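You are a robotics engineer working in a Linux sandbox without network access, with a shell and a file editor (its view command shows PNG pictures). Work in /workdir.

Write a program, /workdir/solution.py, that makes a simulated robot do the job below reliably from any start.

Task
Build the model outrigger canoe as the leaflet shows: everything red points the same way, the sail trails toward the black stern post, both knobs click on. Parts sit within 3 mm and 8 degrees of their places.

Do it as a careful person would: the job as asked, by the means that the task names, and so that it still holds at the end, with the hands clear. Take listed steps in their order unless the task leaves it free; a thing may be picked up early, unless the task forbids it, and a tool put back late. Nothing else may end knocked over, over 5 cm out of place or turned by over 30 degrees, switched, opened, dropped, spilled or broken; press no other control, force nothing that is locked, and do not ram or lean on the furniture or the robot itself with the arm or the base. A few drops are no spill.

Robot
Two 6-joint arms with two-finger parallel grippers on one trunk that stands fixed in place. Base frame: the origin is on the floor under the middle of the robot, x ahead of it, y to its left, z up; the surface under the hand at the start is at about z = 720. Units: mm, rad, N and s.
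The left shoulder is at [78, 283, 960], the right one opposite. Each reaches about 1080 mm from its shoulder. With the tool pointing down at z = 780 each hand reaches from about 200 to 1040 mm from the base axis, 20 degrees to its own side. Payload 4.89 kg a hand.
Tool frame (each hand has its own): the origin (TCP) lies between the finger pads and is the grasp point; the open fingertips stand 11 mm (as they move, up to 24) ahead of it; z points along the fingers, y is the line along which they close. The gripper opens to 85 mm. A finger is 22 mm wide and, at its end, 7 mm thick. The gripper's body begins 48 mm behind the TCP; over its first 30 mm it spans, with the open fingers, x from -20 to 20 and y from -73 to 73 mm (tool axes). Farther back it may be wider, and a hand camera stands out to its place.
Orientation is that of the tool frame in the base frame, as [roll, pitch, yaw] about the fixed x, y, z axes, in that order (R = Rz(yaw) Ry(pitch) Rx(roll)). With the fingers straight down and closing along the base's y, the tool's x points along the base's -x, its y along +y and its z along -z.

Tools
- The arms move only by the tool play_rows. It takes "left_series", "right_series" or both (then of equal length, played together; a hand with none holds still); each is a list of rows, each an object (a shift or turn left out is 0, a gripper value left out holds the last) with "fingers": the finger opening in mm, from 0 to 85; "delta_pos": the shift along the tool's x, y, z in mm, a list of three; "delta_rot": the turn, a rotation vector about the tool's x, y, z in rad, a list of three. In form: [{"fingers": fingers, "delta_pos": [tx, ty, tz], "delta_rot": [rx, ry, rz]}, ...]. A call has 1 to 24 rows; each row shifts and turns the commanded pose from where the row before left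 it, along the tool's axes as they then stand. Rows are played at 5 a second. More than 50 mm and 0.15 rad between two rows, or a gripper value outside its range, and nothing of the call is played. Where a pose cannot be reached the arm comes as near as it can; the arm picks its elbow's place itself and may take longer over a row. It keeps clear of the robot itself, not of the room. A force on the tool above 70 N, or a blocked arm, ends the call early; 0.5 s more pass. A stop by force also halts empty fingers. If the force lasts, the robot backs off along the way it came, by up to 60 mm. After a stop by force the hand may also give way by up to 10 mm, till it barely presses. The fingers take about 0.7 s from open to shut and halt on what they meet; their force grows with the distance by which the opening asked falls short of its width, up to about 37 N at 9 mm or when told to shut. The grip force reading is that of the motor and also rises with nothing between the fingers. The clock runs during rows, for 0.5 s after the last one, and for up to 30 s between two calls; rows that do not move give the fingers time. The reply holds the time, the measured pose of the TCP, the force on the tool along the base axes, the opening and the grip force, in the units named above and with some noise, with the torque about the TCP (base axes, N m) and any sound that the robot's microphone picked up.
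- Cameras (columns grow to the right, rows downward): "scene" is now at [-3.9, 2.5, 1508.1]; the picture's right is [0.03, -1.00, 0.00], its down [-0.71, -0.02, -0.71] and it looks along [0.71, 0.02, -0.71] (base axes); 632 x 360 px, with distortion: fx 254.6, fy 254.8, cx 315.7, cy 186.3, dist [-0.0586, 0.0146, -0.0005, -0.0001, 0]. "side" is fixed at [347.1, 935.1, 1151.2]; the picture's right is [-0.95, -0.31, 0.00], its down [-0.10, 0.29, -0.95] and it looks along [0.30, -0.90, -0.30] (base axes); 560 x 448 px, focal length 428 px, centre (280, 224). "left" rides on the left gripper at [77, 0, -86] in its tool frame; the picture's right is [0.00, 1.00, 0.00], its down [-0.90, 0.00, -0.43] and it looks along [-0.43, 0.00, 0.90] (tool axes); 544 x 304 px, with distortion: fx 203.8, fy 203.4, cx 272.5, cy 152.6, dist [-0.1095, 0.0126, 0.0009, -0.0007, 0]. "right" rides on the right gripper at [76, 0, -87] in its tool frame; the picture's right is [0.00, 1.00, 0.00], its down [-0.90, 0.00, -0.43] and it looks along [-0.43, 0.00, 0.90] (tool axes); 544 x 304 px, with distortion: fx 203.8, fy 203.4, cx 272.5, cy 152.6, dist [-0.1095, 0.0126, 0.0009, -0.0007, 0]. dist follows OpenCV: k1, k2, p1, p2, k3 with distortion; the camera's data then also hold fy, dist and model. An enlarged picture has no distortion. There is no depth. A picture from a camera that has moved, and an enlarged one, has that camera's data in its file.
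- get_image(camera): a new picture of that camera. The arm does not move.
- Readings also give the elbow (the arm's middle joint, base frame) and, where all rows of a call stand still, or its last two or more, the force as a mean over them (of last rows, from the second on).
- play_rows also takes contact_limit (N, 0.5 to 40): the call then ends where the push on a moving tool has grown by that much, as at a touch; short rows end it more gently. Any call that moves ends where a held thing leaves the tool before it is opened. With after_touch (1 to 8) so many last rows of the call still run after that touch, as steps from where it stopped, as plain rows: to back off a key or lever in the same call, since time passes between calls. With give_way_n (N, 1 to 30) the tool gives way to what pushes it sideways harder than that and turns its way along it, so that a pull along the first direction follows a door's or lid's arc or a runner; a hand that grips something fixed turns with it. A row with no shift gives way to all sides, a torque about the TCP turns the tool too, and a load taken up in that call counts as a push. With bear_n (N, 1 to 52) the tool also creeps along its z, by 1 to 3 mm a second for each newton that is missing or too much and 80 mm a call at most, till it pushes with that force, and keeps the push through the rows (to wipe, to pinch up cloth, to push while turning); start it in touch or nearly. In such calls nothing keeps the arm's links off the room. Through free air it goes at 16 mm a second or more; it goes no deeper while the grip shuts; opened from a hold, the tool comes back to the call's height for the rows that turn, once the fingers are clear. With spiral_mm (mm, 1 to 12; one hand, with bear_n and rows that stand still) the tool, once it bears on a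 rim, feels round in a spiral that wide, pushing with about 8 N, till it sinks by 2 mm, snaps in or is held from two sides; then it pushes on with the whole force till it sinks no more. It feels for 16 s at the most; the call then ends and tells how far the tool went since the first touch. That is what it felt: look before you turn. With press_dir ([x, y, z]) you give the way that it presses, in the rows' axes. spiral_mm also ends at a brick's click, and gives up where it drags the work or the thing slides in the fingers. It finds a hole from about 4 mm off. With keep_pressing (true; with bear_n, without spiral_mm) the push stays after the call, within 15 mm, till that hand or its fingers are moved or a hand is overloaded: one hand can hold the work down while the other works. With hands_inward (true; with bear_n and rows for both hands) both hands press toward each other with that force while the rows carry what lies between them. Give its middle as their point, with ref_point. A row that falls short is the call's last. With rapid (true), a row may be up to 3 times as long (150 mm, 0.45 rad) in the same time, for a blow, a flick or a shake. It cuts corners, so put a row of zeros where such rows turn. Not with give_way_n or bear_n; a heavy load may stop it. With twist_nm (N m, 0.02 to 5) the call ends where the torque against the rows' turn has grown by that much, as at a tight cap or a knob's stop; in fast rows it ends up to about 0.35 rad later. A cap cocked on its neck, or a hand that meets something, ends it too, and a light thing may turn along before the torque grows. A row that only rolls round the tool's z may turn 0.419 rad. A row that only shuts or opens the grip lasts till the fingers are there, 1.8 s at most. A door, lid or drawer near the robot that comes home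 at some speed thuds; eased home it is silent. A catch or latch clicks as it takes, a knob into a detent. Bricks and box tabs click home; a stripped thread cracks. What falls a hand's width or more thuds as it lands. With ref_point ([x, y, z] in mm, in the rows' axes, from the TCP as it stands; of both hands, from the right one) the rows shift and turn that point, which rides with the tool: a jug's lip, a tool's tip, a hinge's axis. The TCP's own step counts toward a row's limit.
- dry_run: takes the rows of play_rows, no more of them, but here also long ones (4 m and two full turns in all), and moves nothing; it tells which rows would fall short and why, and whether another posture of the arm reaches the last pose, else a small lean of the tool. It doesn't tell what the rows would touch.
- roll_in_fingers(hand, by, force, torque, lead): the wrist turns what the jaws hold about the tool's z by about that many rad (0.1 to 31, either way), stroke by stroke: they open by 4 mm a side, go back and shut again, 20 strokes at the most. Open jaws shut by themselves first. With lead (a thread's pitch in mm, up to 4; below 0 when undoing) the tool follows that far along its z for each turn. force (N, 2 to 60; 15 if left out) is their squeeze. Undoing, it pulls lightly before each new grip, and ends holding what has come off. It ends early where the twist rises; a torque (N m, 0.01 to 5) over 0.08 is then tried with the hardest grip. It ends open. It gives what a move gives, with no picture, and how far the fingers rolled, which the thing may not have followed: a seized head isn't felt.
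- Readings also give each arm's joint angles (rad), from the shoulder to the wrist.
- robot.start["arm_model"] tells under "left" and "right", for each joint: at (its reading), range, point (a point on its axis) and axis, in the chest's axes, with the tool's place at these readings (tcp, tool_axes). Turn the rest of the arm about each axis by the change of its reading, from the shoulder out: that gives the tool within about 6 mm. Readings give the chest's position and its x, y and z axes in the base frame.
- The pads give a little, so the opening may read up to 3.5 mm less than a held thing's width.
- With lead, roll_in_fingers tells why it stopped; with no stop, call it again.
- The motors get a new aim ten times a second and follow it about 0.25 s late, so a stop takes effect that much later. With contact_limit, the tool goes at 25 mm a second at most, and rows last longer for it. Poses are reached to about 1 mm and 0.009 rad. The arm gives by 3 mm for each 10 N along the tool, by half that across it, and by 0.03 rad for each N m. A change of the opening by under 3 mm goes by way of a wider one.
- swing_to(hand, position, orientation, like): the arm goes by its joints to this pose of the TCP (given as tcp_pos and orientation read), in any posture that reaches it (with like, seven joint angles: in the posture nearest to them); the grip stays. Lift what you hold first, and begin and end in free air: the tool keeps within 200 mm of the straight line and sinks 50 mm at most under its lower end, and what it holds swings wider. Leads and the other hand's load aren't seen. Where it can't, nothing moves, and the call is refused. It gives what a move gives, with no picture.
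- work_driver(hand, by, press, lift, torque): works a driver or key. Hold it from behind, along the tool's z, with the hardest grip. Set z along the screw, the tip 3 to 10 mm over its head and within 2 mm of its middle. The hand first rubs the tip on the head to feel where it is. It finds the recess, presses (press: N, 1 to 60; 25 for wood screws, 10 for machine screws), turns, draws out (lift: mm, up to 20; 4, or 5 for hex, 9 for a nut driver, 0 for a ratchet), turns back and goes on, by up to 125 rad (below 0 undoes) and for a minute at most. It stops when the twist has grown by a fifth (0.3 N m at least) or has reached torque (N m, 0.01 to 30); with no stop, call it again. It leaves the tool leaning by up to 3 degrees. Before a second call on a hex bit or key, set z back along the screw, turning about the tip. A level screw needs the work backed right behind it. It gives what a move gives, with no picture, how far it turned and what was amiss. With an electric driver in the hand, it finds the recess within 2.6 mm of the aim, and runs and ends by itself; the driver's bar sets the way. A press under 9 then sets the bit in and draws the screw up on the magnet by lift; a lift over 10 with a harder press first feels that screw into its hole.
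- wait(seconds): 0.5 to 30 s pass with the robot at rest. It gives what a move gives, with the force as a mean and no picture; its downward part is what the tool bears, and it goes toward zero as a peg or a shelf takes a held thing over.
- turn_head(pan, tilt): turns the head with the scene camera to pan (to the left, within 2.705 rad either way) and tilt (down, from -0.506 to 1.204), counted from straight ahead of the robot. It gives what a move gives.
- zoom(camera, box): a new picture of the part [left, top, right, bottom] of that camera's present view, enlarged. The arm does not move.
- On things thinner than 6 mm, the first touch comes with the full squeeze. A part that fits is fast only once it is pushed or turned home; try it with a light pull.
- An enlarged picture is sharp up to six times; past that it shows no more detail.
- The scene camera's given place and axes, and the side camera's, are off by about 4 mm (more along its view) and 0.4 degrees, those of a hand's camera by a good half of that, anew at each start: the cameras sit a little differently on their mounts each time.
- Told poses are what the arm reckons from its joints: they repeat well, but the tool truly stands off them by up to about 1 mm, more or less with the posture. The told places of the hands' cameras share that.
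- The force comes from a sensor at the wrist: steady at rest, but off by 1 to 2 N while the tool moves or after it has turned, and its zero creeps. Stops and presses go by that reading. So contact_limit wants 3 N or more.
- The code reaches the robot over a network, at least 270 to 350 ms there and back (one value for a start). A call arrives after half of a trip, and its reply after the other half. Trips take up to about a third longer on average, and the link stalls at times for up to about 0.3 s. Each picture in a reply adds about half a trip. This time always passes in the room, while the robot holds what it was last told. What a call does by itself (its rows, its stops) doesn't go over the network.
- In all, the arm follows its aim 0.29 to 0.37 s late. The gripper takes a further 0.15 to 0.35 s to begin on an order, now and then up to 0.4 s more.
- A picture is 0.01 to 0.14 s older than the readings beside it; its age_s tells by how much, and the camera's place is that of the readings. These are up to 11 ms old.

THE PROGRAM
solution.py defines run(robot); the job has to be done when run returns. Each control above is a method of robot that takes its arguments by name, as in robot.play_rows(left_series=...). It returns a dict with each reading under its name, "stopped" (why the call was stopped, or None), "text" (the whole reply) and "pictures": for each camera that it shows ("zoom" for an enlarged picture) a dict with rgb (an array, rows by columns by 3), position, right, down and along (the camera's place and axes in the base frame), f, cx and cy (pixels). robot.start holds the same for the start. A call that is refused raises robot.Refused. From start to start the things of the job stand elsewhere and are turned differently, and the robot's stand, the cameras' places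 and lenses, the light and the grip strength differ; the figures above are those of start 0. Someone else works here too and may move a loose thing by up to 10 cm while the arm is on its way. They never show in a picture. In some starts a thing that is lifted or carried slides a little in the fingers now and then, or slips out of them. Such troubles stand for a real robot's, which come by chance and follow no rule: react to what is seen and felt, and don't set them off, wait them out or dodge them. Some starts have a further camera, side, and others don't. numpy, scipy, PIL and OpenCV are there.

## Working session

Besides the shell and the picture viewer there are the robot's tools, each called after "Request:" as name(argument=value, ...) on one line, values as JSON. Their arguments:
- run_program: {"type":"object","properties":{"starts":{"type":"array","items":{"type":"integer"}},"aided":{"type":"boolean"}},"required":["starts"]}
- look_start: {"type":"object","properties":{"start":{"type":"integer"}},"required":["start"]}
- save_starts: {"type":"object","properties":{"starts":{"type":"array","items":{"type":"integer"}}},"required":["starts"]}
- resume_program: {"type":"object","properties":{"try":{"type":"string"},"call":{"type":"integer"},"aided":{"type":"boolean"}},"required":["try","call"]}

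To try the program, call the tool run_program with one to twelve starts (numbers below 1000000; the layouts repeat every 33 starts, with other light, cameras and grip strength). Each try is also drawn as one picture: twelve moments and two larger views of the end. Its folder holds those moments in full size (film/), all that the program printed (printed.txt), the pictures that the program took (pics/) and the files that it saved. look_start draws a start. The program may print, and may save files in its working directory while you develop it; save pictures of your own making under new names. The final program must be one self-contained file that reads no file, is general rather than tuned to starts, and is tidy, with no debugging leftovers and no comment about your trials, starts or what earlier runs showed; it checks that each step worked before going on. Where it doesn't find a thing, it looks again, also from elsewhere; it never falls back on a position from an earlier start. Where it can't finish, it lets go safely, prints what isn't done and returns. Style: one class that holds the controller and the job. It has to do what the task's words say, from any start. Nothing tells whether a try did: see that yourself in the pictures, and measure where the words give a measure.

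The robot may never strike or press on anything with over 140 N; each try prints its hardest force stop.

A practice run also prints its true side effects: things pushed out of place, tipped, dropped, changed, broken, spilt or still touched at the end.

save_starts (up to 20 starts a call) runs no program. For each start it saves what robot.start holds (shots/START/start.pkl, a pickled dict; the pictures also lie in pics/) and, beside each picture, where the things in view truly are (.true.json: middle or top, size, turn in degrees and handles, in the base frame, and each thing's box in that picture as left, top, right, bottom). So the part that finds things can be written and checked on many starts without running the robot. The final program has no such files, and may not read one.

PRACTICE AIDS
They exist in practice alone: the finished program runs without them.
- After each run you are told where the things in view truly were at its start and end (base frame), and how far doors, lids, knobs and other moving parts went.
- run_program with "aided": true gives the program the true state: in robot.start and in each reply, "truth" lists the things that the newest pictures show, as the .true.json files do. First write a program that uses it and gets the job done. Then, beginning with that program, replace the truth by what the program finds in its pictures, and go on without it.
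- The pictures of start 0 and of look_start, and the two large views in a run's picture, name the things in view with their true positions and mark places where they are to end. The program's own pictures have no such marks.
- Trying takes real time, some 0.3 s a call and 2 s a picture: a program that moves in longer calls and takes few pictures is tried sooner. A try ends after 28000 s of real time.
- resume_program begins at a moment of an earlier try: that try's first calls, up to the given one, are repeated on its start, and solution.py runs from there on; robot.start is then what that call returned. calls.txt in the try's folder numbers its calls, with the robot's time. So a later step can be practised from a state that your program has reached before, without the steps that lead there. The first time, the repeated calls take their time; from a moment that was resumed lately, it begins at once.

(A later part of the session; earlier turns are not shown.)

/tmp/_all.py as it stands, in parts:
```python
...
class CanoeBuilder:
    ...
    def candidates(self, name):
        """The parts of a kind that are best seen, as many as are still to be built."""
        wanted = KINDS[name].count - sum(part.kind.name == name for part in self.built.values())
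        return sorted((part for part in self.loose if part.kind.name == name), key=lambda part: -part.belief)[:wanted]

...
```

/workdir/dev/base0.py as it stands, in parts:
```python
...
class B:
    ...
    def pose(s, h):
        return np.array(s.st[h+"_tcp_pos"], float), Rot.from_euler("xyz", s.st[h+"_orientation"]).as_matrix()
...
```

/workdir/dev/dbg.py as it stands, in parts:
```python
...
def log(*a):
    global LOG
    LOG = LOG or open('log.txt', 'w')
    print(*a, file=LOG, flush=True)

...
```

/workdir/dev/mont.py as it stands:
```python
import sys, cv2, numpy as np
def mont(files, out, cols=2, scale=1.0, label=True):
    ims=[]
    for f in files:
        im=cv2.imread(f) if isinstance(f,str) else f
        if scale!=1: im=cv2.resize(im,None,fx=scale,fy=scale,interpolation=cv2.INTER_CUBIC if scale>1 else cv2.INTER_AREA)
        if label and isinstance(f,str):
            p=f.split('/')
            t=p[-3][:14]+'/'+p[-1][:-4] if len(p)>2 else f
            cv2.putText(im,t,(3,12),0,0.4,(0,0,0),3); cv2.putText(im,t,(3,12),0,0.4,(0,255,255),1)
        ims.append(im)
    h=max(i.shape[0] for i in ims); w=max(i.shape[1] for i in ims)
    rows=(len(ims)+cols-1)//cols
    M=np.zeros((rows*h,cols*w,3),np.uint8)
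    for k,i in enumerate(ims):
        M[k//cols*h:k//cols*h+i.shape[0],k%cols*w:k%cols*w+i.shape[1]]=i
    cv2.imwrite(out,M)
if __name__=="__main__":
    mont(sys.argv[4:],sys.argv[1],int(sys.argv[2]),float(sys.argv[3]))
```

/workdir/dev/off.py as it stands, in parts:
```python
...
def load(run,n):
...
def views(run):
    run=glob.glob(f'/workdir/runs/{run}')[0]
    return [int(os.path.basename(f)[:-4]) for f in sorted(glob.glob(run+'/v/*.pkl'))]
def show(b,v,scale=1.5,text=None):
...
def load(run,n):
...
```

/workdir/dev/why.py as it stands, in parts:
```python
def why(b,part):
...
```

Request:
run_program(starts=[4,19,12,5,7,9,15,2,33,41,44,49], aided=true)

```text
start 4: the program ran to its end; ended at 428 s after 182 calls; force stops 0; side effects: none; picture: runs/013_start4/film.png
truly, at the start (base frame, mm): outrigger float middle [837.0, -491.0, 731.0], turned -1.0 degrees; strut middle [960.0, 116.0, 743.0], turned 113.0 degrees; boom middle [561.0, -223.0, 725.0], turned -11.0 degrees; strut middle [909.0, 279.0, 743.0], turned -7.0 degrees; boom middle [726.0, -389.0, 725.0], turned -124.0 degrees; canoe seat middle [844.0, -383.0, 724.0], turned 134.0 degrees; prow board middle [978.0, 34.0, 726.0], turned 92.0 degrees; stern post middle [805.0, 161.0, 779.0], turned -93.0 degrees; mast middle [696.0, 181.0, 777.0], turned -93.0 degrees; sail middle [866.0, 176.0, 855.0], turned -93.0 degrees; boom knob middle [958.0, -185.0, 728.0], turned -64.0 degrees; boom knob middle [728.0, -557.0, 728.0], turned 102.0 degrees; parts block middle [756.0, 178.0, 746.0], turned -93.0 degrees
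truly, at the end (base frame, mm): outrigger float middle [771.0, -151.0, 755.0], turned -90.0 degrees; strut middle [772.0, -61.0, 777.0], turned 105.0 degrees; boom middle [829.0, -61.0, 793.0], turned 90.0 degrees; strut middle [772.0, -201.0, 777.0], turned -15.0 degrees; boom middle [829.0, -201.0, 793.0], turned -90.0 degrees; canoe seat middle [887.0, -105.0, 792.0], turned 90.0 degrees; prow board middle [978.0, 34.0, 726.0], turned 92.0 degrees; stern post middle [805.0, 161.0, 779.0], turned -93.0 degrees; mast middle [696.0, 181.0, 777.0], turned -93.0 degrees; sail middle [866.0, 176.0, 855.0], turned -93.0 degrees; boom knob middle [886.0, -200.0, 807.0], turned -62.0 degrees; boom knob middle [886.0, -60.0, 807.0], turned 158.0 degrees; canoe hull middle [836.0, -130.0, 764.0], turned -90.0 degrees; parts block middle [756.0, 178.0, 746.0], turned -93.0 degrees; leaflet middle [1124.0, -130.0, 853.0], turned -90.0 degrees; green coral middle [759.0, -617.0, 749.0], turned -90.0 degrees
prow board: no grip reaches the prow board
prow board: no grip reaches the prow board
FAILED

start 19: the program ran to its end; ended at 213 s after 85 calls; force stops 0; side effects: none; picture: runs/013_start19/film.png
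truly, at the start (base frame, mm): outrigger float middle [856.0, -253.0, 731.0], turned -5.0 degrees; strut middle [651.0, 432.0, 743.0], turned 74.0 degrees; boom middle [723.0, -173.0, 725.0], turned -93.0 degrees; strut middle [1044.0, 383.0, 743.0], turned -155.0 degrees; boom middle [601.0, 0.0, 725.0], turned 11.0 degrees; canoe seat middle [851.0, -327.0, 724.0], turned -87.0 degrees; prow board middle [585.0, 268.0, 726.0], turned -7.0 degrees; stern post middle [890.0, 370.0, 779.0], turned -86.0 degrees; mast middle [779.0, 377.0, 777.0], turned -86.0 degrees; sail middle [948.0, 392.0, 855.0], turned -86.0 degrees; boom knob middle [965.0, -87.0, 728.0], turned -76.0 degrees; boom knob middle [834.0, -194.0, 728.0], turned 180.0 degrees; parts block middle [839.0, 381.0, 746.0], turned -86.0 degrees
truly, at the end (base frame, mm): outrigger float middle [770.0, 50.0, 755.0], turned -90.0 degrees; strut middle [771.0, 1.0, 777.0], turned 44.0 degrees; boom middle [723.0, -173.0, 725.0], turned -93.0 degrees; strut middle [1044.0, 383.0, 743.0], turned -155.0 degrees; boom middle [601.0, 0.0, 725.0], turned 11.0 degrees; canoe seat middle [851.0, -327.0, 724.0], turned -87.0 degrees; prow board middle [585.0, 268.0, 726.0], turned -7.0 degrees; stern post middle [890.0, 370.0, 779.0], turned -86.0 degrees; mast middle [779.0, 377.0, 777.0], turned -86.0 degrees; sail middle [948.0, 392.0, 855.0], turned -86.0 degrees; boom knob middle [965.0, -87.0, 728.0], turned -76.0 degrees; boom knob middle [834.0, -194.0, 728.0], turned 180.0 degrees; parts block middle [839.0, 381.0, 746.0], turned -86.0 degrees; ballast weight middle [740.0, -565.0, 728.0], turned -90.0 degrees; pink coral middle [759.0, -473.0, 753.0], turned -90.0 degrees; green coral middle [759.0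, -417.0, 749.0], turned -90.0 degrees
strut: no grip reaches the strut
strut: no grip reaches the strut
FAILED

start 12: the program ran to its end; ended at 441 s after 193 calls; force stops 0; side effects: none; picture: runs/013_start12/film.png
truly, at the start (base frame, mm): outrigger float middle [655.0, -419.0, 731.0], turned 169.0 degrees; strut middle [634.0, 399.0, 743.0], turned 114.0 degrees; boom middle [535.0, -190.0, 725.0], turned -124.0 degrees; strut middle [843.0, 227.0, 743.0], turned 120.0 degrees; boom middle [940.0, -355.0, 725.0], turned 17.0 degrees; canoe seat middle [876.0, -355.0, 724.0], turned -172.0 degrees; prow board middle [773.0, 212.0, 726.0], turned 10.0 degrees; stern post middle [682.0, 279.0, 779.0], turned -88.0 degrees; mast middle [571.0, 289.0, 777.0], turned -88.0 degrees; sail middle [741.0, 300.0, 855.0], turned -88.0 degrees; boom knob middle [815.0, -288.0, 728.0], turned 63.0 degrees; boom knob middle [865.0, 6.0, 728.0], turned 32.0 degrees; parts block middle [631.0, 292.0, 746.0], turned -88.0 degrees; canoe hull middle [735.0, -30.0, 764.0], turned -90.0 degrees
truly, at the end (base frame, mm): outrigger float middle [670.0, -51.0, 755.0], turned -90.0 degrees; strut middle [670.0, -101.0, 777.0], turned 65.0 degrees; boom middle [727.0, 39.0, 793.0], turned -90.0 degrees; strut middle [669.0, 39.0, 777.0], turned -168.0 degrees; boom middle [727.0, -101.0, 793.0], turned -89.0 degrees; canoe seat middle [785.0, -5.0, 792.0], turned -90.0 degrees; prow board middle [773.0, 212.0, 726.0], turned 10.0 degrees; stern post middle [682.0, 279.0, 779.0], turned -88.0 degrees; mast middle [571.0, 289.0, 777.0], turned -88.0 degrees; sail middle [741.0, 300.0, 855.0], turned -88.0 degrees; boom knob middle [785.0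, 40.0, 807.0], turned 67.0 degrees; boom knob middle [785.0, -100.0, 807.0], turned 15.0 degrees; parts block middle [631.0, 292.0, 746.0], turned -88.0 degrees; pink coral middle [659.0, -573.0, 753.0], turned -90.0 degrees; canoe hull middle [735.0, -30.0, 764.0], turned -90.0 degrees; green coral middle [659.0, -517.0, 749.0], turned -90.0 degrees
knob: the fingers did not get hold of the knob
prow board: no grip reaches the prow board
prow board: no grip reaches the prow board
FAILED

start 5: the program ran to its end; ended at 588 s after 261 calls; force stops 0; side effects: none; picture: runs/013_start5/film.png
truly, at the start (base frame, mm): outrigger float middle [1038.0, -429.0, 731.0], turned 14.0 degrees; strut middle [708.0, -51.0, 743.0], turned -38.0 degrees; boom middle [635.0, -117.0, 725.0], turned 158.0 degrees; strut middle [679.0, 72.0, 743.0], turned -91.0 degrees; boom middle [673.0, -290.0, 725.0], turned 34.0 degrees; canoe seat middle [812.0, -323.0, 724.0], turned -150.0 degrees; prow board middle [908.0, 196.0, 726.0], turned 1.0 degrees; stern post middle [831.0, 299.0, 779.0], turned -85.0 degrees; mast middle [720.0, 303.0, 777.0], turned -85.0 degrees; sail middle [889.0, 323.0, 855.0], turned -84.0 degrees; boom knob middle [1054.0, -337.0, 728.0], turned 114.0 degrees; boom knob middle [918.0, -293.0, 728.0], turned -56.0 degrees; parts block middle [780.0, 309.0, 746.0], turned -85.0 degrees; canoe hull middle [835.0, -30.0, 764.0], turned -90.0 degrees
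truly, at the end (base frame, mm): outrigger float middle [770.0, -50.0, 755.0], turned -90.0 degrees; strut middle [770.0, 40.0, 777.0], turned -101.0 degrees; boom middle [827.0, 39.0, 793.0], turned -90.0 degrees; strut middle [770.0, -100.0, 777.0], turned -97.0 degrees; boom middle [827.0, -100.0, 793.0], turned 90.0 degrees; canoe seat middle [885.0, -4.0, 792.0], turned -90.0 degrees; prow board middle [885.0, -204.0, 798.0], turned -90.0 degrees; stern post middle [885.0, 134.0, 825.0], turned -90.0 degrees; mast middle [885.0, -54.0, 817.0], turned -150.0 degrees; sail middle [886.0, -5.0, 948.0], turned -91.0 degrees; boom knob middle [885.0, -100.0, 807.0], turned 111.0 degrees; boom knob middle [885.0, 40.0, 807.0], turned -22.0 degrees; pink coral middle [759.0, -573.0, 753.0], turned -90.0 degrees; green coral middle [759.0, -517.0, 749.0], turned -90.0 degrees; ballast weight middle [740.0, -665.0, 728.0], turned -90.0 degrees; yellow coral middle [813.0, -573.0, 761.0], turned -40.0 degrees
done

start 7: the program ran to its end; ended at 620 s after 284 calls; force stops 0; side effects: none; picture: runs/013_start7/film.png
truly, at the start (base frame, mm): outrigger float middle [733.0, -384.0, 731.0], turned 174.0 degrees; strut middle [578.0, 141.0, 743.0], turned -46.0 degrees; boom middle [620.0, -287.0, 725.0], turned -88.0 degrees; strut middle [726.0, 405.0, 743.0], turned -168.0 degrees; boom middle [690.0, -322.0, 725.0], turned 91.0 degrees; canoe seat middle [844.0, -304.0, 724.0], turned -179.0 degrees; prow board middle [994.0, 286.0, 726.0], turned -92.0 degrees; stern post middle [795.0, 270.0, 779.0], turned -90.0 degrees; mast middle [685.0, 285.0, 777.0], turned -90.0 degrees; sail middle [855.0, 288.0, 855.0], turned -90.0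 degrees; boom knob middle [713.0, -443.0, 728.0], turned -44.0 degrees; boom knob middle [523.0, -154.0, 728.0], turned -172.0 degrees; canoe hull middle [735.0, -30.0, 764.0], turned -90.0 degrees; green coral middle [659.0, -517.0, 749.0], turned -90.0 degrees; purple coral middle [713.0, -518.0, 757.0], turned -90.0 degrees; pink coral middle [767.0, -517.0, 753.0], turned -40.0 degrees
truly, at the end (base frame, mm): outrigger float middle [670.0, -50.0, 755.0], turned -90.0 degrees; strut middle [670.0, -100.0, 777.0], turned -65.0 degrees; boom middle [727.0, -100.0, 793.0], turned -90.0 degrees; strut middle [670.0, 40.0, 777.0], turned 165.0 degrees; boom middle [727.0, 40.0, 793.0], turned 90.0 degrees; canoe seat middle [785.0, -5.0, 792.0], turned -90.0 degrees; prow board middle [785.0, -204.0, 798.0], turned -90.0 degrees; stern post middle [786.0, 134.0, 825.0], turned -90.0 degrees; mast middle [784.0, -54.0, 817.0], turned -102.0 degrees; sail middle [785.0, -3.0, 947.0], turned -93.0 degrees; boom knob middle [785.0, 40.0, 807.0], turned 52.0 degrees; boom knob middle [785.0, -100.0, 807.0], turned -156.0 degrees; pink coral middle [659.0, -573.0, 753.0], turned -90.0 degrees; green coral middle [659.0, -517.0, 749.0], turned -90.0 degrees; ballast weight middle [640.0, -665.0, 728.0], turned -90.0 degrees; yellow coral middle [713.0, -573.0, 761.0], turned -40.0 degrees
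prow board: the left hand was stopped in row 18 (left hand): the held thing left the tool; the commanded pose is now the measured one
prow board: the left hand was stopped in row 17 (left hand): the held thing left the tool; the commanded pose is now the measured one
done

start 9: the program ran to its end; ended at 546 s after 243 calls; force stops 0; side effects: none; picture: runs/013_start9/film.png
truly, at the start (base frame, mm): outrigger float middle [685.0, -350.0, 731.0], turned -6.0 degrees; strut middle [550.0, 265.0, 743.0], turned -97.0 degrees; boom middle [620.0, -199.0, 725.0], turned 90.0 degrees; strut middle [910.0, 255.0, 743.0], turned 144.0 degrees; boom middle [651.0, -290.0, 725.0], turned -89.0 degrees; canoe seat middle [780.0, -264.0, 724.0], turned 175.0 degrees; prow board middle [493.0, 419.0, 726.0], turned 39.0 degrees; stern post middle [756.0, 352.0, 779.0], turned -97.0 degrees; mast middle [648.0, 380.0, 777.0], turned -97.0 degrees; sail middle [817.0, 364.0, 855.0], turned -96.0 degrees; boom knob middle [914.0, -271.0, 728.0], turned 152.0 degrees; boom knob middle [727.0, -227.0, 728.0], turned 27.0 degrees; parts block middle [708.0, 373.0, 746.0], turned -97.0 degrees; canoe hull middle [685.0, 20.0, 764.0], turned -90.0 degrees
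truly, at the end (base frame, mm): outrigger float middle [621.0, 0.0, 755.0], turned -90.0 degrees; strut middle [621.0, -50.0, 777.0], turned -132.0 degrees; boom middle [678.0, -50.0, 793.0], turned 90.0 degrees; strut middle [621.0, 90.0, 777.0], turned 66.0 degrees; boom middle [678.0, 90.0, 793.0], turned -89.0 degrees; canoe seat middle [736.0, 47.0, 792.0], turned -90.0 degrees; prow board middle [736.0, -153.0, 798.0], turned -90.0 degrees; stern post middle [735.0, 185.0, 825.0], turned -89.0 degrees; mast middle [735.0, -3.0, 817.0], turned -135.0 degrees; sail middle [734.0, 47.0, 947.0], turned -90.0 degrees; boom knob middle [736.0, -50.0, 807.0], turned -155.0 degrees; boom knob middle [736.0, 90.0, 807.0], turned 76.0 degrees; pink coral middle [609.0, -523.0, 753.0], turned -90.0 degrees; ballast weight middle [590.0, -615.0, 728.0], turned -90.0 degrees; green coral middle [609.0, -467.0, 749.0], turned -90.0 degrees; yellow coral middle [663.0, -523.0, 761.0], turned -40.0 degrees
done

start 15: the program ran to its end; ended at 356 s after 146 calls; force stops 0; side effects: none; picture: runs/013_start15/film.png
truly, at the start (base frame, mm): outrigger float middle [753.0, -328.0, 731.0], turned -1.0 degrees; strut middle [584.0, 130.0, 743.0], turned -76.0 degrees; boom middle [669.0, -156.0, 725.0], turned 95.0 degrees; strut middle [597.0, -23.0, 743.0], turned -87.0 degrees; boom middle [869.0, 25.0, 725.0], turned -9.0 degrees; canoe seat middle [1075.0, -226.0, 724.0], turned -16.0 degrees; prow board middle [916.0, 424.0, 726.0], turned -110.0 degrees; stern post middle [751.0, 345.0, 779.0], turned -88.0 degrees; mast middle [641.0, 356.0, 777.0], turned -88.0 degrees; sail middle [810.0, 366.0, 855.0], turned -88.0 degrees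; boom knob middle [573.0, -265.0, 728.0], turned 38.0 degrees; boom knob middle [928.0, -173.0, 728.0], turned -1.0 degrees; parts block middle [701.0, 358.0, 746.0], turned -88.0 degrees; canoe hull middle [735.0, 70.0, 764.0], turned -90.0 degrees; leaflet middle [1018.0, 89.0, 853.0], turned -89.0 degrees
truly, at the end (base frame, mm): outrigger float middle [671.0, 50.0, 755.0], turned -90.0 degrees; strut middle [671.0, 0.0, 777.0], turned -96.0 degrees; boom middle [729.0, 140.0, 793.0], turned 90.0 degrees; strut middle [671.0, 140.0, 777.0], turned -29.0 degrees; boom middle [858.0, -39.0, 725.0], turned -5.0 degrees; canoe seat middle [1075.0, -226.0, 724.0], turned -16.0 degrees; stern post middle [751.0, 345.0, 779.0], turned -88.0 degrees; mast middle [641.0, 356.0, 777.0], turned -88.0 degrees; sail middle [810.0, 366.0, 855.0], turned -88.0 degrees; boom knob middle [573.0, -265.0, 728.0], turned 38.0 degrees; boom knob middle [928.0, -173.0, 728.0], turned -1.0 degrees; canoe hull middle [736.0, 70.0, 764.0], turned -90.0 degrees; leaflet middle [1018.0, 89.0, 853.0], turned -89.0 degrees; ballast weight middle [640.0, -565.0, 728.0], turned -90.0 degrees; pink coral middle [659.0, -473.0, 753.0], turned -90.0 degrees; green coral middle [659.0, -417.0, 749.0], turned -90.0 degrees
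boom: the fingers did not get hold of the boom
boom: the fingers did not get hold of the boom
FAILED

start 2: the program ran to its end; ended at 625 s after 301 calls; force stops 0; side effects: canoe sail is still touched; picture: runs/013_start2/film.png
truly, at the start (base frame, mm): outrigger float middle [593.0, -327.0, 731.0], turned -9.0 degrees; strut middle [487.0, 472.0, 743.0], turned -52.0 degrees; boom middle [544.0, -166.0, 725.0], turned 86.0 degrees; strut middle [780.0, 485.0, 727.0], turned -8.0 degrees; boom middle [616.0, -249.0, 725.0], turned -74.0 degrees; canoe seat middle [759.0, -204.0, 724.0], turned -13.0 degrees; prow board middle [524.0, 360.0, 726.0], turned -118.0 degrees; stern post middle [765.0, 356.0, 779.0], turned -97.0 degrees; mast middle [658.0, 384.0, 777.0], turned -97.0 degrees; sail middle [827.0, 366.0, 855.0], turned -97.0 degrees; boom knob middle [874.0, -222.0, 728.0], turned 14.0 degrees; boom knob middle [914.0, -205.0, 728.0], turned -104.0 degrees; parts block middle [717.0, 377.0, 746.0], turned -97.0 degrees; canoe hull middle [685.0, 70.0, 764.0], turned -90.0 degrees
truly, at the end (base frame, mm): outrigger float middle [620.0, 50.0, 755.0], turned -90.0 degrees; strut middle [619.0, 0.0, 777.0], turned -53.0 degrees; boom middle [677.0, 140.0, 793.0], turned 90.0 degrees; strut middle [620.0, 140.0, 777.0], turned 164.0 degrees; boom middle [677.0, 0.0, 793.0], turned -90.0 degrees; canoe seat middle [735.0, 96.0, 792.0], turned 90.0 degrees; prow board middle [735.0, -104.0, 798.0], turned -90.0 degrees; stern post middle [735.0, 235.0, 825.0], turned -90.0 degrees; mast middle [735.0, 44.0, 816.0], turned -121.0 degrees; sail middle [741.0, 80.0, 1062.0], turned -102.0 degrees; boom knob middle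 [735.0, 140.0, 807.0], turned 0.0 degrees; boom knob middle [735.0, 0.0, 807.0], turned -33.0 degrees; ballast weight middle [590.0, -565.0, 728.0], turned -90.0 degrees; pink coral middle [609.0, -473.0, 753.0], turned -90.0 degrees; yellow coral middle [663.0, -473.0, 761.0], turned -40.0 degrees; green coral middle [609.0, -417.0, 749.0], turned -90.0 degrees
sail: the sail does not go home
sail: there is no room to set the sail down
sail: there is no room to set the sail down
FAILED

start 33: the program ran to its end; ended at 380 s after 156 calls; force stops 0; side effects: none; picture: runs/013_start33/film.png
truly, at the start (base frame, mm): outrigger float middle [696.0, -321.0, 731.0], turned -18.0 degrees; strut middle [1023.0, 332.0, 743.0], turned -69.0 degrees; boom middle [928.0, -233.0, 725.0], turned -170.0 degrees; strut middle [684.0, 289.0, 743.0], turned -62.0 degrees; boom middle [592.0, -215.0, 725.0], turned -72.0 degrees; canoe seat middle [804.0, -155.0, 724.0], turned 102.0 degrees; prow board middle [473.0, 249.0, 726.0], turned 79.0 degrees; stern post middle [795.0, 370.0, 779.0], turned -90.0 degrees; mast middle [685.0, 385.0, 777.0], turned -90.0 degrees; sail middle [855.0, 388.0, 855.0], turned -90.0 degrees; boom knob middle [865.0, -88.0, 728.0], turned 19.0 degrees; boom knob middle [867.0, -272.0, 728.0], turned -44.0 degrees; parts block middle [745.0, 385.0, 746.0], turned -90.0 degrees; green coral middle [659.0, -417.0, 749.0], turned -90.0 degrees
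truly, at the end (base frame, mm): outrigger float middle [670.0, 50.0, 755.0], turned -90.0 degrees; strut middle [670.0, 140.0, 777.0], turned -98.0 degrees; boom middle [728.0, -1.0, 793.0], turned -90.0 degrees; strut middle [670.0, 0.0, 777.0], turned -80.0 degrees; boom middle [728.0, 140.0, 793.0], turned -90.0 degrees; canoe seat middle [804.0, -155.0, 724.0], turned 102.0 degrees; prow board middle [473.0, 249.0, 726.0], turned 79.0 degrees; stern post middle [795.0, 370.0, 779.0], turned -90.0 degrees; mast middle [685.0, 385.0, 777.0], turned -90.0 degrees; sail middle [855.0, 388.0, 855.0], turned -90.0 degrees; boom knob middle [785.0, 140.0, 807.0], turned 38.0 degrees; boom knob middle [878.0, -172.0, 729.0], turned 160.0 degrees; yellow coral middle [821.0, -417.0, 761.0], turned -90.0 degrees; pink coral middle [767.0, -417.0, 753.0], turned -40.0 degrees; purple coral middle [821.0, -473.0, 757.0], turned -40.0 degrees; purple coral middle [713.0, -418.0, 757.0], turned -90.0 degrees
knob: the right hand was stopped in row 10 (right hand): the held thing left the tool; the commanded pose is now the measured one
knob: no grip reaches the knob
knob: no grip reaches the knob
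FAILED

start 41: the program ran to its end; ended at 614 s after 293 calls; force stops 0; side effects: canoe sail is still touched; picture: runs/013_start41/film.png
truly, at the start (base frame, mm): outrigger float middle [934.0, -411.0, 731.0], turned -159.0 degrees; strut middle [510.0, 257.0, 743.0], turned -101.0 degrees; boom middle [732.0, -391.0, 725.0], turned 168.0 degrees; strut middle [599.0, 164.0, 743.0], turned 165.0 degrees; boom middle [580.0, -229.0, 725.0], turned 16.0 degrees; canoe seat middle [885.0, -285.0, 724.0], turned -101.0 degrees; prow board middle [778.0, 404.0, 726.0], turned -126.0 degrees; stern post middle [801.0, 260.0, 779.0], turned -86.0 degrees; mast middle [691.0, 268.0, 777.0], turned -86.0 degrees; sail middle [860.0, 281.0, 855.0], turned -86.0 degrees; boom knob middle [886.0, -159.0, 728.0], turned 29.0 degrees; boom knob middle [662.0, -278.0, 728.0], turned 116.0 degrees; parts block middle [751.0, 271.0, 746.0], turned -86.0 degrees; canoe hull middle [735.0, -30.0, 764.0], turned -90.0 degrees
truly, at the end (base frame, mm): outrigger float middle [670.0, -50.0, 755.0], turned -90.0 degrees; strut middle [670.0, 40.0, 777.0], turned -14.0 degrees; boom middle [728.0, 40.0, 793.0], turned 90.0 degrees; strut middle [670.0, -100.0, 777.0], turned 145.0 degrees; boom middle [728.0, -100.0, 793.0], turned 90.0 degrees; canoe seat middle [785.0, -4.0, 792.0], turned -90.0 degrees; prow board middle [785.0, -204.0, 798.0], turned -90.0 degrees; stern post middle [785.0, 135.0, 825.0], turned -90.0 degrees; mast middle [785.0, -56.0, 816.0], turned -104.0 degrees; sail middle [782.0, -23.0, 1061.0], turned -90.0 degrees; boom knob middle [785.0, -100.0, 807.0], turned 51.0 degrees; boom knob middle [785.0, 40.0, 807.0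], turned 136.0 degrees; pink coral middle [659.0, -573.0, 753.0], turned -90.0 degrees; green coral middle [659.0, -517.0, 749.0], turned -90.0 degrees; ballast weight middle [640.0, -665.0, 728.0], turned -90.0 degrees; yellow coral middle [713.0, -573.0, 761.0], turned -40.0 degrees
sail: the sail does not go home
sail: there is no room to set the sail down
sail: there is no room to set the sail down
FAILED

start 44: the program ran to its end; ended at 466 s after 224 calls; force stops 0; side effects: canoe knob0 is still touched; canoe knob1 is still touched; picture: runs/013_start44/film.png
truly, at the start (base frame, mm): outrigger float middle [661.0, -498.0, 731.0], turned -175.0 degrees; strut middle [750.0, 102.0, 743.0], turned -127.0 degrees; boom middle [631.0, -364.0, 725.0], turned -88.0 degrees; strut middle [558.0, 315.0, 743.0], turned -31.0 degrees; boom middle [606.0, -409.0, 725.0], turned -81.0 degrees; canoe seat middle [518.0, -177.0, 724.0], turned -3.0 degrees; prow board middle [560.0, 270.0, 726.0], turned -5.0 degrees; stern post middle [825.0, 220.0, 779.0], turned -87.0 degrees; mast middle [714.0, 229.0, 777.0], turned -87.0 degrees; sail middle [884.0, 242.0, 855.0], turned -87.0 degrees; boom knob middle [859.0, -251.0, 728.0], turned 1.0 degrees; boom knob middle [870.0, -206.0, 728.0], turned 34.0 degrees; canoe hull middle [735.0, -130.0, 764.0], turned -90.0 degrees; parts block middle [774.0, 232.0, 746.0], turned -87.0 degrees
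truly, at the end (base frame, mm): outrigger float middle [667.0, -152.0, 755.0], turned -89.0 degrees; strut middle [668.0, -202.0, 777.0], turned -142.0 degrees; boom middle [725.0, -201.0, 793.0], turned -89.0 degrees; strut middle [665.0, -62.0, 777.0], turned -4.0 degrees; boom middle [723.0, -60.0, 793.0], turned -89.0 degrees; canoe seat middle [518.0, -177.0, 724.0], turned -3.0 degrees; prow board middle [560.0, 270.0, 726.0], turned -5.0 degrees; stern post middle [825.0, 220.0, 779.0], turned -87.0 degrees; mast middle [714.0, 229.0, 777.0], turned -87.0 degrees; sail middle [884.0, 242.0, 855.0], turned -87.0 degrees; boom knob middle [778.0, -60.0, 897.0], turned -96.0 degrees; boom knob middle [760.0, -61.0, 887.0], turned 82.0 degrees; canoe hull middle [732.0, -130.0, 764.0], turned -89.0 degrees; leaflet middle [1028.0, -145.0, 853.0], turned -90.0 degrees; parts block middle [774.0, 232.0, 746.0], turned -87.0 degrees
knob: the knob is not in its place
knob: the knob does not go home
knob: there is no room to set the knob down
knob: there is no room to set the knob down
FAILED

start 49: the program ran to its end; ended at 649 s after 295 calls; force stops 0; side effects: canoe prow is still touched; picture: runs/013_start49/film.png
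truly, at the start (base frame, mm): outrigger float middle [745.0, -442.0, 731.0], turned 8.0 degrees; strut middle [752.0, 390.0, 743.0], turned -74.0 degrees; boom middle [590.0, -294.0, 725.0], turned -70.0 degrees; strut middle [894.0, 148.0, 743.0], turned -47.0 degrees; boom middle [643.0, -375.0, 725.0], turned 95.0 degrees; canoe seat middle [880.0, -141.0, 724.0], turned 21.0 degrees; prow board middle [670.0, 389.0, 726.0], turned 96.0 degrees; stern post middle [795.0, 270.0, 779.0], turned -90.0 degrees; mast middle [685.0, 285.0, 777.0], turned -90.0 degrees; sail middle [855.0, 288.0, 855.0], turned -90.0 degrees; boom knob middle [923.0, -250.0, 728.0], turned -52.0 degrees; boom knob middle [714.0, -256.0, 728.0], turned 115.0 degrees; parts block middle [745.0, 285.0, 746.0], turned -90.0 degrees; canoe hull middle [735.0, -30.0, 764.0], turned -90.0 degrees; purple coral middle [713.0, -518.0, 757.0], turned -90.0 degrees; green coral middle [659.0, -517.0, 749.0], turned -90.0 degrees
truly, at the end (base frame, mm): outrigger float middle [671.0, -50.0, 755.0], turned -90.0 degrees; strut middle [672.0, -100.0, 777.0], turned -106.0 degrees; boom middle [729.0, -99.0, 793.0], turned -90.0 degrees; strut middle [671.0, 41.0, 777.0], turned -150.0 degrees; boom middle [729.0, 41.0, 793.0], turned 90.0 degrees; canoe seat middle [786.0, -3.0, 792.0], turned 90.0 degrees; prow board middle [788.0, -204.0, 888.0], turned -84.0 degrees; stern post middle [795.0, 270.0, 779.0], turned -90.0 degrees; mast middle [685.0, 285.0, 777.0], turned -90.0 degrees; sail middle [855.0, 288.0, 855.0], turned -90.0 degrees; boom knob middle [786.0, -99.0, 807.0], turned -114.0 degrees; boom knob middle [786.0, 41.0, 807.0], turned 121.0 degrees; canoe hull middle [736.0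, -29.0, 764.0], turned -90.0 degrees; leaflet middle [1024.0, -6.0, 853.0], turned -90.0 degrees; pink coral middle [767.0, -517.0, 753.0], turned -40.0 degrees; yellow coral middle [821.0, -517.0, 761.0], turned -90.0 degrees
prow board: the prow board does not go home
prow board: there is no room to set the prow board down
prow board: there is no room to set the prow board down
FAILED
```

```bash
cd /workdir; cat > dev/lg.sh <<'E'
#!/bin/bash
# lg.sh RUN STEP [maxlines]
awk -v s="STEP $2 " 'index($0,s){p=1} /Traceback/{exit} p' /workdir/runs/$1/log.txt | sed -e 's/ c=[0-9]*//' -e 's/  */ /g' -e 's/\[ /[/g' | head -${3:-30} | cut -c1-200
E
chmod +x dev/lg.sh; dev/lg.sh 013_start2 11 13; echo; dev/lg.sh 013_start41 11 13; echo; dev/lg.sh 013_start44 5 34; echo;  dev/lg.sh 013_start49 8 15
```

```text
[234 t=514] STEP 11 sail
[237 t=521] PICK sail left cost 0.9 None w 6.6 tilt 2 at [827.4 368.9 855.5] b 0.89 err [0.4 2.9 0.5]
[240 t=528] grasped left w 6.7 miss [0.0,0.1,0.1] [0.1,0.1,0.2]° F [-0.7, -0.4, 0.0]
[245 t=536] hand [0.0,0.3,0.2] [-0.1,-0.1,-0.2]° s0.30 w 6.7 err0 [-7.3 3.7 0. ] err [-7.3 3.8 -0.2] yaw -100 tilt 2 | hull [0.2,0.1,0.1] s0.65
 off [-0.2,0.3,41.9] [0.0,0.0,0.0]° F [0.1, -0.1, -0.3]
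[248 t=541] hand [0.4,0.1,-0.1] [0.0,0.2,-0.1]° s0.29 w 6.7 err0 [-6.4 3. 0.7] err [-6.5 3.1 0.9] yaw -100 tilt 2 | hull [0.2,-0.2,0.1] s0.63
 off [-1.0,0.5,30.9] [0.0,0.2,0.1]° F [-0.2, 0.1, 1.6]
[252 t=547] hand [-0.2,0.5,0.1] [-0.1,-0.1,0.0]° s0.29 w 6.7 err0 [-6.7 3.8 1.3] err [-6.4 3.8 1.1] yaw -100 tilt 2 | hull [-0.2,0.0,0.0] s0.65
 off [0.7,0.8,31.2] [0.1,0.1,0.1]° F [-0.6, -0.1, 2.3]
[256 t=553] hand [0.5,-0.1,0.0] [0.0,0.1,-0.1]° s0.29 w 6.7 err0 [-6.8 4.1 1. ] err [-7. 4.3 1. ] yaw -100 tilt 2 | hull [0.0,-0.2,0.1] s0.63
 off [-1.1,-0.5,31.0] [0.1,0.2,0.2]° F [-0.1, -0.1, 2.2]
[260 t=559] hand [0.2,-0.1,0.1] [0.0,0.0,-0.1]° s0.30 w 6.7 err0 [-6.6 3.7 1.2] err [-6.6 3.9 1.2] yaw -100 tilt 2 | hull [0.0,0.4,0.0] s0.65
 off [-2.8,0.4,31.2] [0.1,0.2,0.3]° F [-0.2, 0.3, 1.8]

[226 t=503] STEP 11 sail
[229 t=511] PICK sail left cost 2.5 None w 6.6 tilt 32 at [859.7 281.2 854.8] b 0.92 err [-0.3 -0.8 -0.2]
[232 t=518] grasped left w 6.7 miss [0.0,-0.4,-0.3] [0.2,-0.1,0.1]° F [-0.0, 0.5, -0.4]
[237 t=526] hand [-0.9,0.0,-0.7] [1.1,0.0,-1.5]° s0.45 w 6.7 err0 [3.1 2.4 0.2] err [1.5 3.5 0.3] yaw -86 tilt 2 | hull [-0.8,-0.5,0.0] s0.78
 off [0.2,1.8,41.9] [0.4,-0.1,2.1]° F [-0.4, 0.1, 0.3]
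[240 t=531] hand [-0.6,-0.3,-0.4] [0.5,-0.1,-0.7]° s0.50 w 6.7 err0 [1.3 3.6 0.4] err [0.9 4.1 0.5] yaw -88 tilt 3 | hull [-0.4,-0.5,0.2] s0.79
 off [0.4,2.2,31.1] [0.6,-0.2,1.0]° F [-0.1, -0.0, 1.5]
[244 t=537] hand [-0.3,-0.4,-0.2] [0.3,-0.2,-0.4]° s0.52 w 6.7 err0 [0.6 4. 0.9] err [0.5 4. 1. ] yaw -89 tilt 2 | hull [0.5,-1.2,0.2] s0.77
 off [0.3,1.7,31.3] [0.1,0.1,0.5]° F [-0.0, 0.2, 0.7]
[248 t=543] hand [0.5,-0.1,0.3] [0.1,0.2,-0.3]° s0.56 w 6.7 err0 [1.2 3.4 1. ] err [1.2 3.1 0.9] yaw -89 tilt 3 | hull [-0.4,1.3,0.0] s0.78
 off [1.0,-1.4,31.5] [0.0,-0.1,0.3]° F [0.4, -0.3, 2.1]
[252 t=549] hand [0.0,-0.2,0.0] [0.1,0.0,-0.1]° s0.50 w 6.7 err0 [0.7 3.4 0.6] err [0.7 3.5 0.6] yaw -89 tilt 3 | hull [-0.3,-0.2,0.1] s0.77
 off [-0.6,-0.1,31.3] [0.1,-0.3,0.3]° F [-0.6, 0.3, 1.7]

[121 t=279] STEP 5 knob
[124 t=285] PICK knob right cost 1.3 None w 19 tilt 0 at [869.5 -207. 728.8] b 0.73 err [-0.5 -1. 0.8]
[127 t=292] grasped right w 18.9 miss [-0.5,0.1,-0.6] [0.1,0.0,0.2]° F [-0.1, -0.2, 0.0]
[132 t=301] hand [-0.2,-0.1,0.1] [0.0,-0.2,0.0]° s0.56 w 18.9 err0 [-0.7 0. 0.4] err [-0.5 -0. 0.3] yaw 4 tilt 0 | hull [-0.1,0.0,-0.7] s0.77
 off [-0.4,0.2,21.2] [0.3,0.0,-0.1]° F [0.2, -0.2, 0.3]
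 [134] heard snap
[136 t=308] hand [-2.4,0.0,-2.0] [0.0,0.7,0.0]° s0.70 w 18.4 err0 [1.5 -0.4 -6.5] err [4. -0.3 -4.4] yaw 12 tilt 0 | hull [0.0,0.1,-0.3] s0.63
 off [0.0,3.6,-3.9] [-0.1,0.0,-0.1]° F [-0.4, 3.1, 1.2]
 [137] heard pop
 [139] heard snap
[141 t=318] hand [-1.8,0.0,-1.6] [-0.1,1.3,0.1]° s0.67 w 18.4 err0 [3.8 0.1 -7.7] err [5.8 0.1 -6.1] yaw 15 tilt 0 | hull [-0.2,-1.8,-0.6] s0.63
 off [-0.3,5.1,-5.4] [-1.0,0.1,-0.5]° F [-0.7, 2.9, 2.9]
 [142] heard pop
[146 t=328] hand [-2.5,0.0,-2.2] [0.0,-4.3,0.0]° s0.64 w 18.4 err0 [5.8 0.2 -9.7] err [7.6 0.2 -7.4] yaw 25 tilt 22 | hull [-0.1,-1.9,-0.8] s0.62
 off [-0.3,5.6,-4.4] [4.5,0.1,-0.4]° F [-0.2, 5.1, 4.2]
[150 t=336] hand [-0.3,0.0,-0.2] [0.0,0.0,0.0]° s0.54 w 18.4 err0 [6.3 -0.3 -8.9] err [6.6 -0.3 -8.8] yaw 25 tilt 23 | hull [-0.2,-1.2,-0.8] s0.63
 off [-0.7,1.3,1.1] [0.5,0.1,-0.2]° F [-0.0, -0.3, 1.0]
[153 t=341] VERIFY True [0.0,0.1,0.1] [-0.1,-0.3,-0.1]° b 0.29 seen 1.00 goal-truth [12.2 -1. -0.1] yaw 82 tilt 87 | hull [0.1,-0.2,-0.8] s0.75
[155 t=347] VERIFY True [-1.0,-0.5,-0.1] [0.1,-0.4,0.0]° b 0.21 seen 1.00 goal-truth [12.1 -0.8 -0.1] yaw 82 tilt 87 | hull [-0.2,-0.1,-0.3] s0.70
[157 t=353] VERIFY True [-0.3,0.3,0.1] [-0.1,0.0,0.0]° b 0.06 seen 1.00 goal-truth [12.2 -0.7 -0.1] yaw 82 tilt 87 | hull [-0.1,0.1,-0.7] s0.67
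[157 t=353] TROUBLE the knob is not in its place ['build', 'insert', 'verify']
[160 t=359] PICK knob right cost 1.2 None w 19 tilt 0 at [858.2 -250.9 728.8] b 0.82 err [-0.8 0.1 0.8]
[163 t=366] grasped right w 18.9 miss [-0.7,0.5,-0.5] [0.2,0.2,0.0]° F [-0.2, 0.0, 0.1]
[168 t=375] hand [-0.3,-0.1,-0.1] [0.0,-0.1,0.0]° s0.52 w 18.9 err0 [-0.8 -0.5 -0.2] err [-0.5 -0.6 -0.2] yaw -9 tilt 1 | hull [0.4,0.3,-0.6] s0.73
 off [-0.4,0.0,21.6] [0.1,0.0,-0.1]° F [-0.0, -0.1, 0.0]
[171 t=380] hand [-1.4,0.2,-1.0] [0.0,0.1,0.0]° s0.28 w 18.9 err0 [-0.7 -0.6 -4.4] err [0.7 -0.3 -3.3] yaw -26 tilt 42 | hull [-0.1,0.3,-0.8] s0.67
 off [-1.6,3.0,10.6] [0.5,0.2,-0.1]° F [-0.2, 0.6, 1.4]
[175 t=386] hand [-0.1,0.1,-0.1] [0.1,0.1,0.0]° s0.32 w 18.9 err0 [0.6 0.1 -3.2] err [0.7 0.2 -3.1] yaw -27 tilt 43 | hull [-0.2,-0.1,-0.8] s0.68
 off [-0.9,2.1,10.8] [-0.1,0.2,-0.1]° F [-0.1, 0.5, 1.2]
[179 t=392] hand [0.0,0.0,0.0] [0.0,0.1,0.0]° s0.29 w 18.9 err0 [0.5 -0.3 -3.8] err [0.5 -0.3 -3.8] yaw -27 tilt 43 | hull [0.0,-0.1,-0.7] s0.65
 off [-0.4,1.0,11.0] [0.1,0.0,-0.1]° F [-0.2, 1.2, 2.0]
[183 t=398] hand [0.0,0.0,0.0] [0.0,0.0,0.0]° s0.26 w 18.9 err0 [0.7 -0.4 -4.3] err [0.7 -0.4 -4.3] yaw -28 tilt 44 | hull [0.1,0.0,-0.6] s0.66
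 off [-0.4,1.3,10.5] [0.1,0.1,0.0]° F [-0.0, -0.1, 1.6]
[187 t=404] hand [0.0,0.0,0.0] [0.0,0.0,0.0]° s0.25 w 18.4 err0 [0.9 0.5 -5. ] err [0.9 0.5 -5. ] yaw -30 tilt 47 | hull [-0.1,-0.1,-0.9] s0.64

[217 t=493] STEP 8 prow board
[221 t=506] PICK prow board left cost 14.5 hand_over w 15.5 tilt 10 at [670.2 389.1 726.1] b 0.80 err [0.2 0.1 0.1]
[224 t=512] grasped left w 16.7 miss [-0.2,1.2,-0.4] [0.1,-0.1,0.1]° F [0.2, -0.1, -0.3]
[230 t=527] hand [0.3,0.1,0.3] [0.0,0.0,-0.1]° s0.64 w 16.7 err0 [0.8 -0.8 -0. ] err [0.5 -0.8 -0.3] yaw 1 tilt 45 | hull [-0.1,-0.4,-0.6] s0.66
[233 t=534] grasped right w 76.2 miss [0.1,0.1,-0.4] [-0.1,-0.1,-0.1]° F [1.2, -2.9, 1.2]
[239 t=548] hand [0.0,-0.4,0.3] [-0.3,0.0,0.3]° s0.59 w 76.2 err0 [-0.9 0.3 1. ] err [-1. -0.1 0.6] yaw -89 tilt 1 | hull [-0.2,-1.0,-0.8] s0.66
 off [0.0,1.4,21.9] [-0.2,0.2,-0.1]° F [-0.0, -0.1, 0.0]
[242 t=555] hand [-6.3,0.8,-7.5] [-5.3,3.9,5.7]° s0.60 w 77.9 err0 [-0.7 0.3 -11.4] err [3.9 0.4 -6.1] yaw -90 tilt 13 | hull [0.2,0.1,-0.8] s0.60
 off [-0.4,7.0,2.4] [-3.8,5.4,-5.8]° F [1.1, 0.4, 1.7]
[246 t=562] hand [-0.1,0.1,-0.2] [-0.2,0.1,0.1]° s0.60 w 77.9 err0 [4.2 0.1 -5.5] err [4.2 0.1 -5.4] yaw -84 tilt 8 | hull [-0.1,0.0,-0.8] s0.55
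 off [-0.4,0.5,5.0] [-0.1,0.5,0.0]° F [0.3, -0.4, 1.9]
[250 t=569] hand [0.0,0.0,-0.1] [-0.1,0.1,0.0]° s0.60 w 77.9 err0 [4.8 -0.2 -5.3] err [4.8 -0.2 -5.2] yaw -84 tilt 8 | hull [-0.1,0.2,-0.9] s0.54
 off [0.1,-0.2,5.2] [-0.3,0.3,0.3]° F [0.1, -0.5, 2.0]
[254 t=576] hand [0.0,0.0,-0.1] [-0.1,0.1,0.0]° s0.59 w 77.9 err0 [4.7 0.3 -4.9] err [4.7 0.3 -4.9] yaw -84 tilt 8 | hull [-0.1,0.0,-0.5] s0.56
 off [-0.3,-0.3,5.3] [-0.4,0.4,0.2]° F [0.6, 0.1, 2.1]
```

```bash
cd /workdir && for s in 4 19 12 5 7 9 15 2 33 41 44 49; do echo -n "$s: "; grep gripper_force runs/013_start$s/texts.txt | awk '{print int($2)}' | sort -n | tail -8 | head -1; done | xargs; dev/lg.sh 013_start15 4 8; echo; dev/lg.sh 013_start33 6 13; echo; dev/lg.sh 013_start7 8 22; echo;  dev/lg.sh 013_start12 5 30 | grep -A3 -B1 TROUB; grep -h -B1 -A12 "as much as" runs/013_start15/texts.txt | grep -e tcp_pos -e contact_force -e stopped | tail -8 | cut -c1-250
```

```text
4: 27 19: 45 12: 27 5: 43 7: 43 9: 44 15: 40 2: 39 33: 30 41: 43 44: 22 49: 20
[131 t=321] STEP 4 boom
[134 t=329] PICK boom left cost 6.3 None w 14 tilt 10 at [869.9 24.7 725.6] b 0.92 err [6.9 63.7 0.6]
[139 t=341] TROUBLE the fingers did not get hold of the boom ['build', 'pick', 'pick', 'grasp', 'grasp']
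[141 t=343] PICK boom left cost 6.3 None w 14 tilt 10 at [869.9 24.7 725.6] b 0.92 err [11.9 63.7 0.6]
[146 t=356] TROUBLE the fingers did not get hold of the boom ['build', 'pick', 'pick', 'grasp', 'grasp']

[152 t=364] STEP 6 knob
[154 t=372] inspected [877. -171. 730.] missing []
[154 t=372] TROUBLE no grip reaches the knob ['build', 'approach']
[156 t=380] inspected [877. -172. 730.] missing []
[156 t=380] TROUBLE no grip reaches the knob ['build', 'approach']

[172 t=367] STEP 8 prow board
[176 t=380] PICK prow board left cost 27.6 hand_over w 15.5 tilt 30 at [994.2 284.5 726.5] b 0.72 err [0.2 -1.5 0.5]
[179 t=387] grasped left w 16.0 miss [0.8,0.3,0.8] [0.2,-0.2,-0.2]° F [-0.5, -0.1, 0.6]
 [182] stopped: stopped in row 18 (left hand): the held thing left the tool; the commanded pose is now the measured one
 [182] heard thud
[182 t=395] TROUBLE the left hand was stopped in row 18 (left hand): the held thing left the tool; the commanded pose is now the measured one ['build', 'hand_over', 'travel']
[185 t=403] inspected [1016. 232. 740.] missing []
[188 t=410] PICK prow board left cost 35.4 hand_over w 15.5 tilt 50 at [1106.7 322.9 726.5] b 0.63 err [-0.3 -1.1 0.5]
[191 t=417] grasped left w 16.4 miss [0.0,0.3,0.8] [0.1,-0.1,0.2]° F [0.3, 0.1, 1.5]
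 [194] stopped: stopped in row 17 (left hand): the held thing left the tool; the commanded pose is now the measured one
 [194] heard thud
[194 t=425] TROUBLE the left hand was stopped in row 17 (left hand): the held thing left the tool; the commanded pose is now the measured one ['build', 'hand_over', 'travel']
[197 t=431] inspected [1010. 206. 740.] missing []
[200 t=438] PICK prow board left cost 19.1 hand_over w 15.5 tilt 40 at [1047.6 309.6 726.6] b 0.67 err [-0.4 -0.4 0.6]
[203 t=445] grasped left w 16.0 miss [-1.1,1.5,0.3] [0.2,-0.1,0.1]° F [-0.2, 0.4, 0.5]
[210 t=463] hand [2.9,0.8,1.1] [1.9,-0.8,-2.4]° s0.77 w 16.0 err0 [-0.5 2.5 2.1] err [0.2 -0.5 0.3] yaw -91 tilt 25 | hull [0.1,0.1,0.1] s0.68
[213 t=470] grasped right w 75.6 miss [-0.6,1.0,-0.8] [0.0,-0.2,-0.1]° F [-0.9, -0.4, 1.9]
[219 t=483] hand [0.2,0.1,0.3] [0.3,0.0,-0.3]° s0.72 w 75.6 err0 [0.7 -0.5 0.1] err [0.6 -0.4 -0.1] yaw -90 tilt 1 | hull [-0.7,0.0,0.1] s0.66
 off [1.3,0.6,21.0] [0.0,-0.4,0.2]° F [0.3, 0.1, 0.6]
[222 t=488] hand [0.0,-0.1,0.1] [0.1,0.2,0.0]° s0.77 w 75.6 err0 [0.5 -0.1 -0.4] err [0.5 -0.2 -0.4] yaw -90 tilt 0 | hull [-0.4,-0.1,0.0] s0.59
 off [0.4,0.6,-0.1] [-0.2,0.1,0.1]° F [-0.2, 0.3, 1.4]
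[225 t=493] VERIFY True [0.4,0.5,-0.1] [-0.4,0.1,0.0]° b 0.67 seen 0.99 goal-truth [-0.4 -0.1 0.7] yaw -90 tilt 0 | hull [0.4,-0.2,-0.2] s0.64

[123 t=302] PICK knob right cost 1.2 None w 19 tilt 0 at [814.8 -288.5 728.8] b 0.94 err [-0.2 -0.5 0.8]
[128 t=312] TROUBLE the fingers did not get hold of the knob ['build', 'pick', 'pick', 'grasp', 'grasp']
[132 t=319] PICK knob right cost 1.2 None w 19 tilt 0 at [785.2 -329.7 728.8] b 0.92 err [0.2 0.3 0.8]
[135 t=326] grasped right w 18.9 miss [-0.3,0.3,-0.3] [-0.3,0.0,0.3]° F [-0.1, 0.5, 0.1]
[140 t=335] hand [-0.1,0.2,0.0] [0.0,0.0,0.0]° s0.70 w 18.9 err0 [-0.3 -0.2 -0.3] err [-0.2 0. -0.2] yaw 67 tilt 1 | hull [0.4,0.2,-0.1] s0.70
left_tcp_pos: [500.4, 599.4, 991.5]
left_contact_force: [-0.9, 3.7, -0.6]
stopped in row 12 (left hand): the force on the tool changed by as much as was asked; the commanded pose now lies on the row's line, as far along as the tool got
left_tcp_pos: [671.0, 142.9, 793.4]
left_contact_force: [-0.3, 0.1, -0.3]
stopped in row 17 (left hand): the force on the tool changed by as much as was asked; the commanded pose now lies on the row's line, as far along as the tool got
left_tcp_pos: [729.3, 140.0, 813.5]
left_contact_force: [0.3, -0.4, 0.7]
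```

```bash
cd /workdir && cat > /tmp/a.py <<'E'
exec(open('/workdir/dev/off.py').read()); exec(open('/workdir/dev/why.py').read())
ims=[]
for run,name in (('013_start4','prow board'),('013_start19','strut'),('013_start33','knob'),('013_start15','boom')):
    for n in views(run)[-2:]:
        b,v,d=load(run,n); ims.append(show(b,v,1,f'{run} {n}'))
    print(run,{k:p[:2,3].round().tolist() for k,p in b.fixtures.items()})
    for p in b.candidates(name):
        print(p.pose[:3,3],p.pose[2,:3],p.pose[:3,2],p.belief)
        if name!='boom': why(b,p)
mont(ims,'/tmp/m.png',2)
E
python3 /tmp/a.py
```

```text
013_start4 {'hull': [886.0, -130.0], 'block': [755.0, 176.0], 'rack': [840.0, -645.0], 'leaflet': [1031.0, -131.0]}
[968.2   10.17 726.81] [0. 1. 0.] [1.   0.02 0.  ] 0.827408370731516
left [('reach[2]', 49, 0), ('hull:hand stern post:arm', 2, -23), ('hull:hand sail:arm', 2, -10), ('reach[2 3]', 2, 0), ('hull:arm hull:hand block:arm stern post:arm mast:arm', 1, -59), ('hull:arm hull:hand stern post:arm mast:arm', 1, -31)]
right [('reach[2]', 51, 0), ('hull:arm hull:hand float:arm strut:arm boom:arm', 2, -34), ('hull:hand', 2, -15), ('reach[2 3]', 2, 0)]
013_start19 {'hull': [886.0, 70.0], 'block': [839.0, 382.0], 'rack': [842.0, -448.0], 'leaflet': [1025.0, 53.0]}
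[1045.15  383.04  743.44] [ 0. -0.  1.] [-0.  0.  1.] 0.7173508121868978
left [('reach[2]', 1382, 0), ('sail:arm sail:hand', 222, -10), ('reach[2 5]', 83, 0), ('reach[5]', 60, 0), ('sail:hand', 56, -4), ('reach[2 3]', 42, 0), ('block:hand mast:arm stern post:arm stern post:hand sail:arm sail:hand', 21, -39), ('stern post:hand sail:arm sail:hand', 17, -36), ('mast:arm sail:arm sail:hand', 15, -21), ('mast:arm stern post:hand sail:arm sail:hand', 14, -41), ('mast:arm stern post:arm sail:hand', 14, -13), ('block:hand sail:arm sail:hand', 14, -36)]
right [('reach[2]', 1784, 0), ('reach[2 5]', 166, 0), ('reach[2 3]', 42, 0)]
013_start33 {'hull': [785.0, 70.0], 'block': [745.0, 385.0], 'rack': [740.0, -445.0], 'leaflet': [925.0, 83.0]}
[ 874.12 -179.46  730.08] [-1.    0.    0.01] [0.38 0.93 0.01] 0.6171123736283658
left [('reach[2]', 121, 0), ('reach[2 5]', 60, 0), ('reach[5]', 15, 0), ('hull:hand', 8, 0), ('reach[2 3]', 4, 0), ('hull:hand strut:arm boom:arm', 2, -8)]
right [('', 132, 0), ('reach[2]', 51, 0), ('hull:hand', 19, 0), ('keep rack:arm', 2, -33), ('hull:arm hull:hand', 2, -25), ('hull:arm hull:hand float:arm', 2, -32), ('reach[2 3]', 2, 0)]
013_start15 {'hull': [786.0, 70.0], 'block': [701.0, 357.0], 'rack': [741.0, -445.0], 'leaflet': [940.0, 86.0]}
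[869.86  24.66 725.62] [ 0. -0.  1.] [-0.  0.  1.] 0.9162895660513701
```

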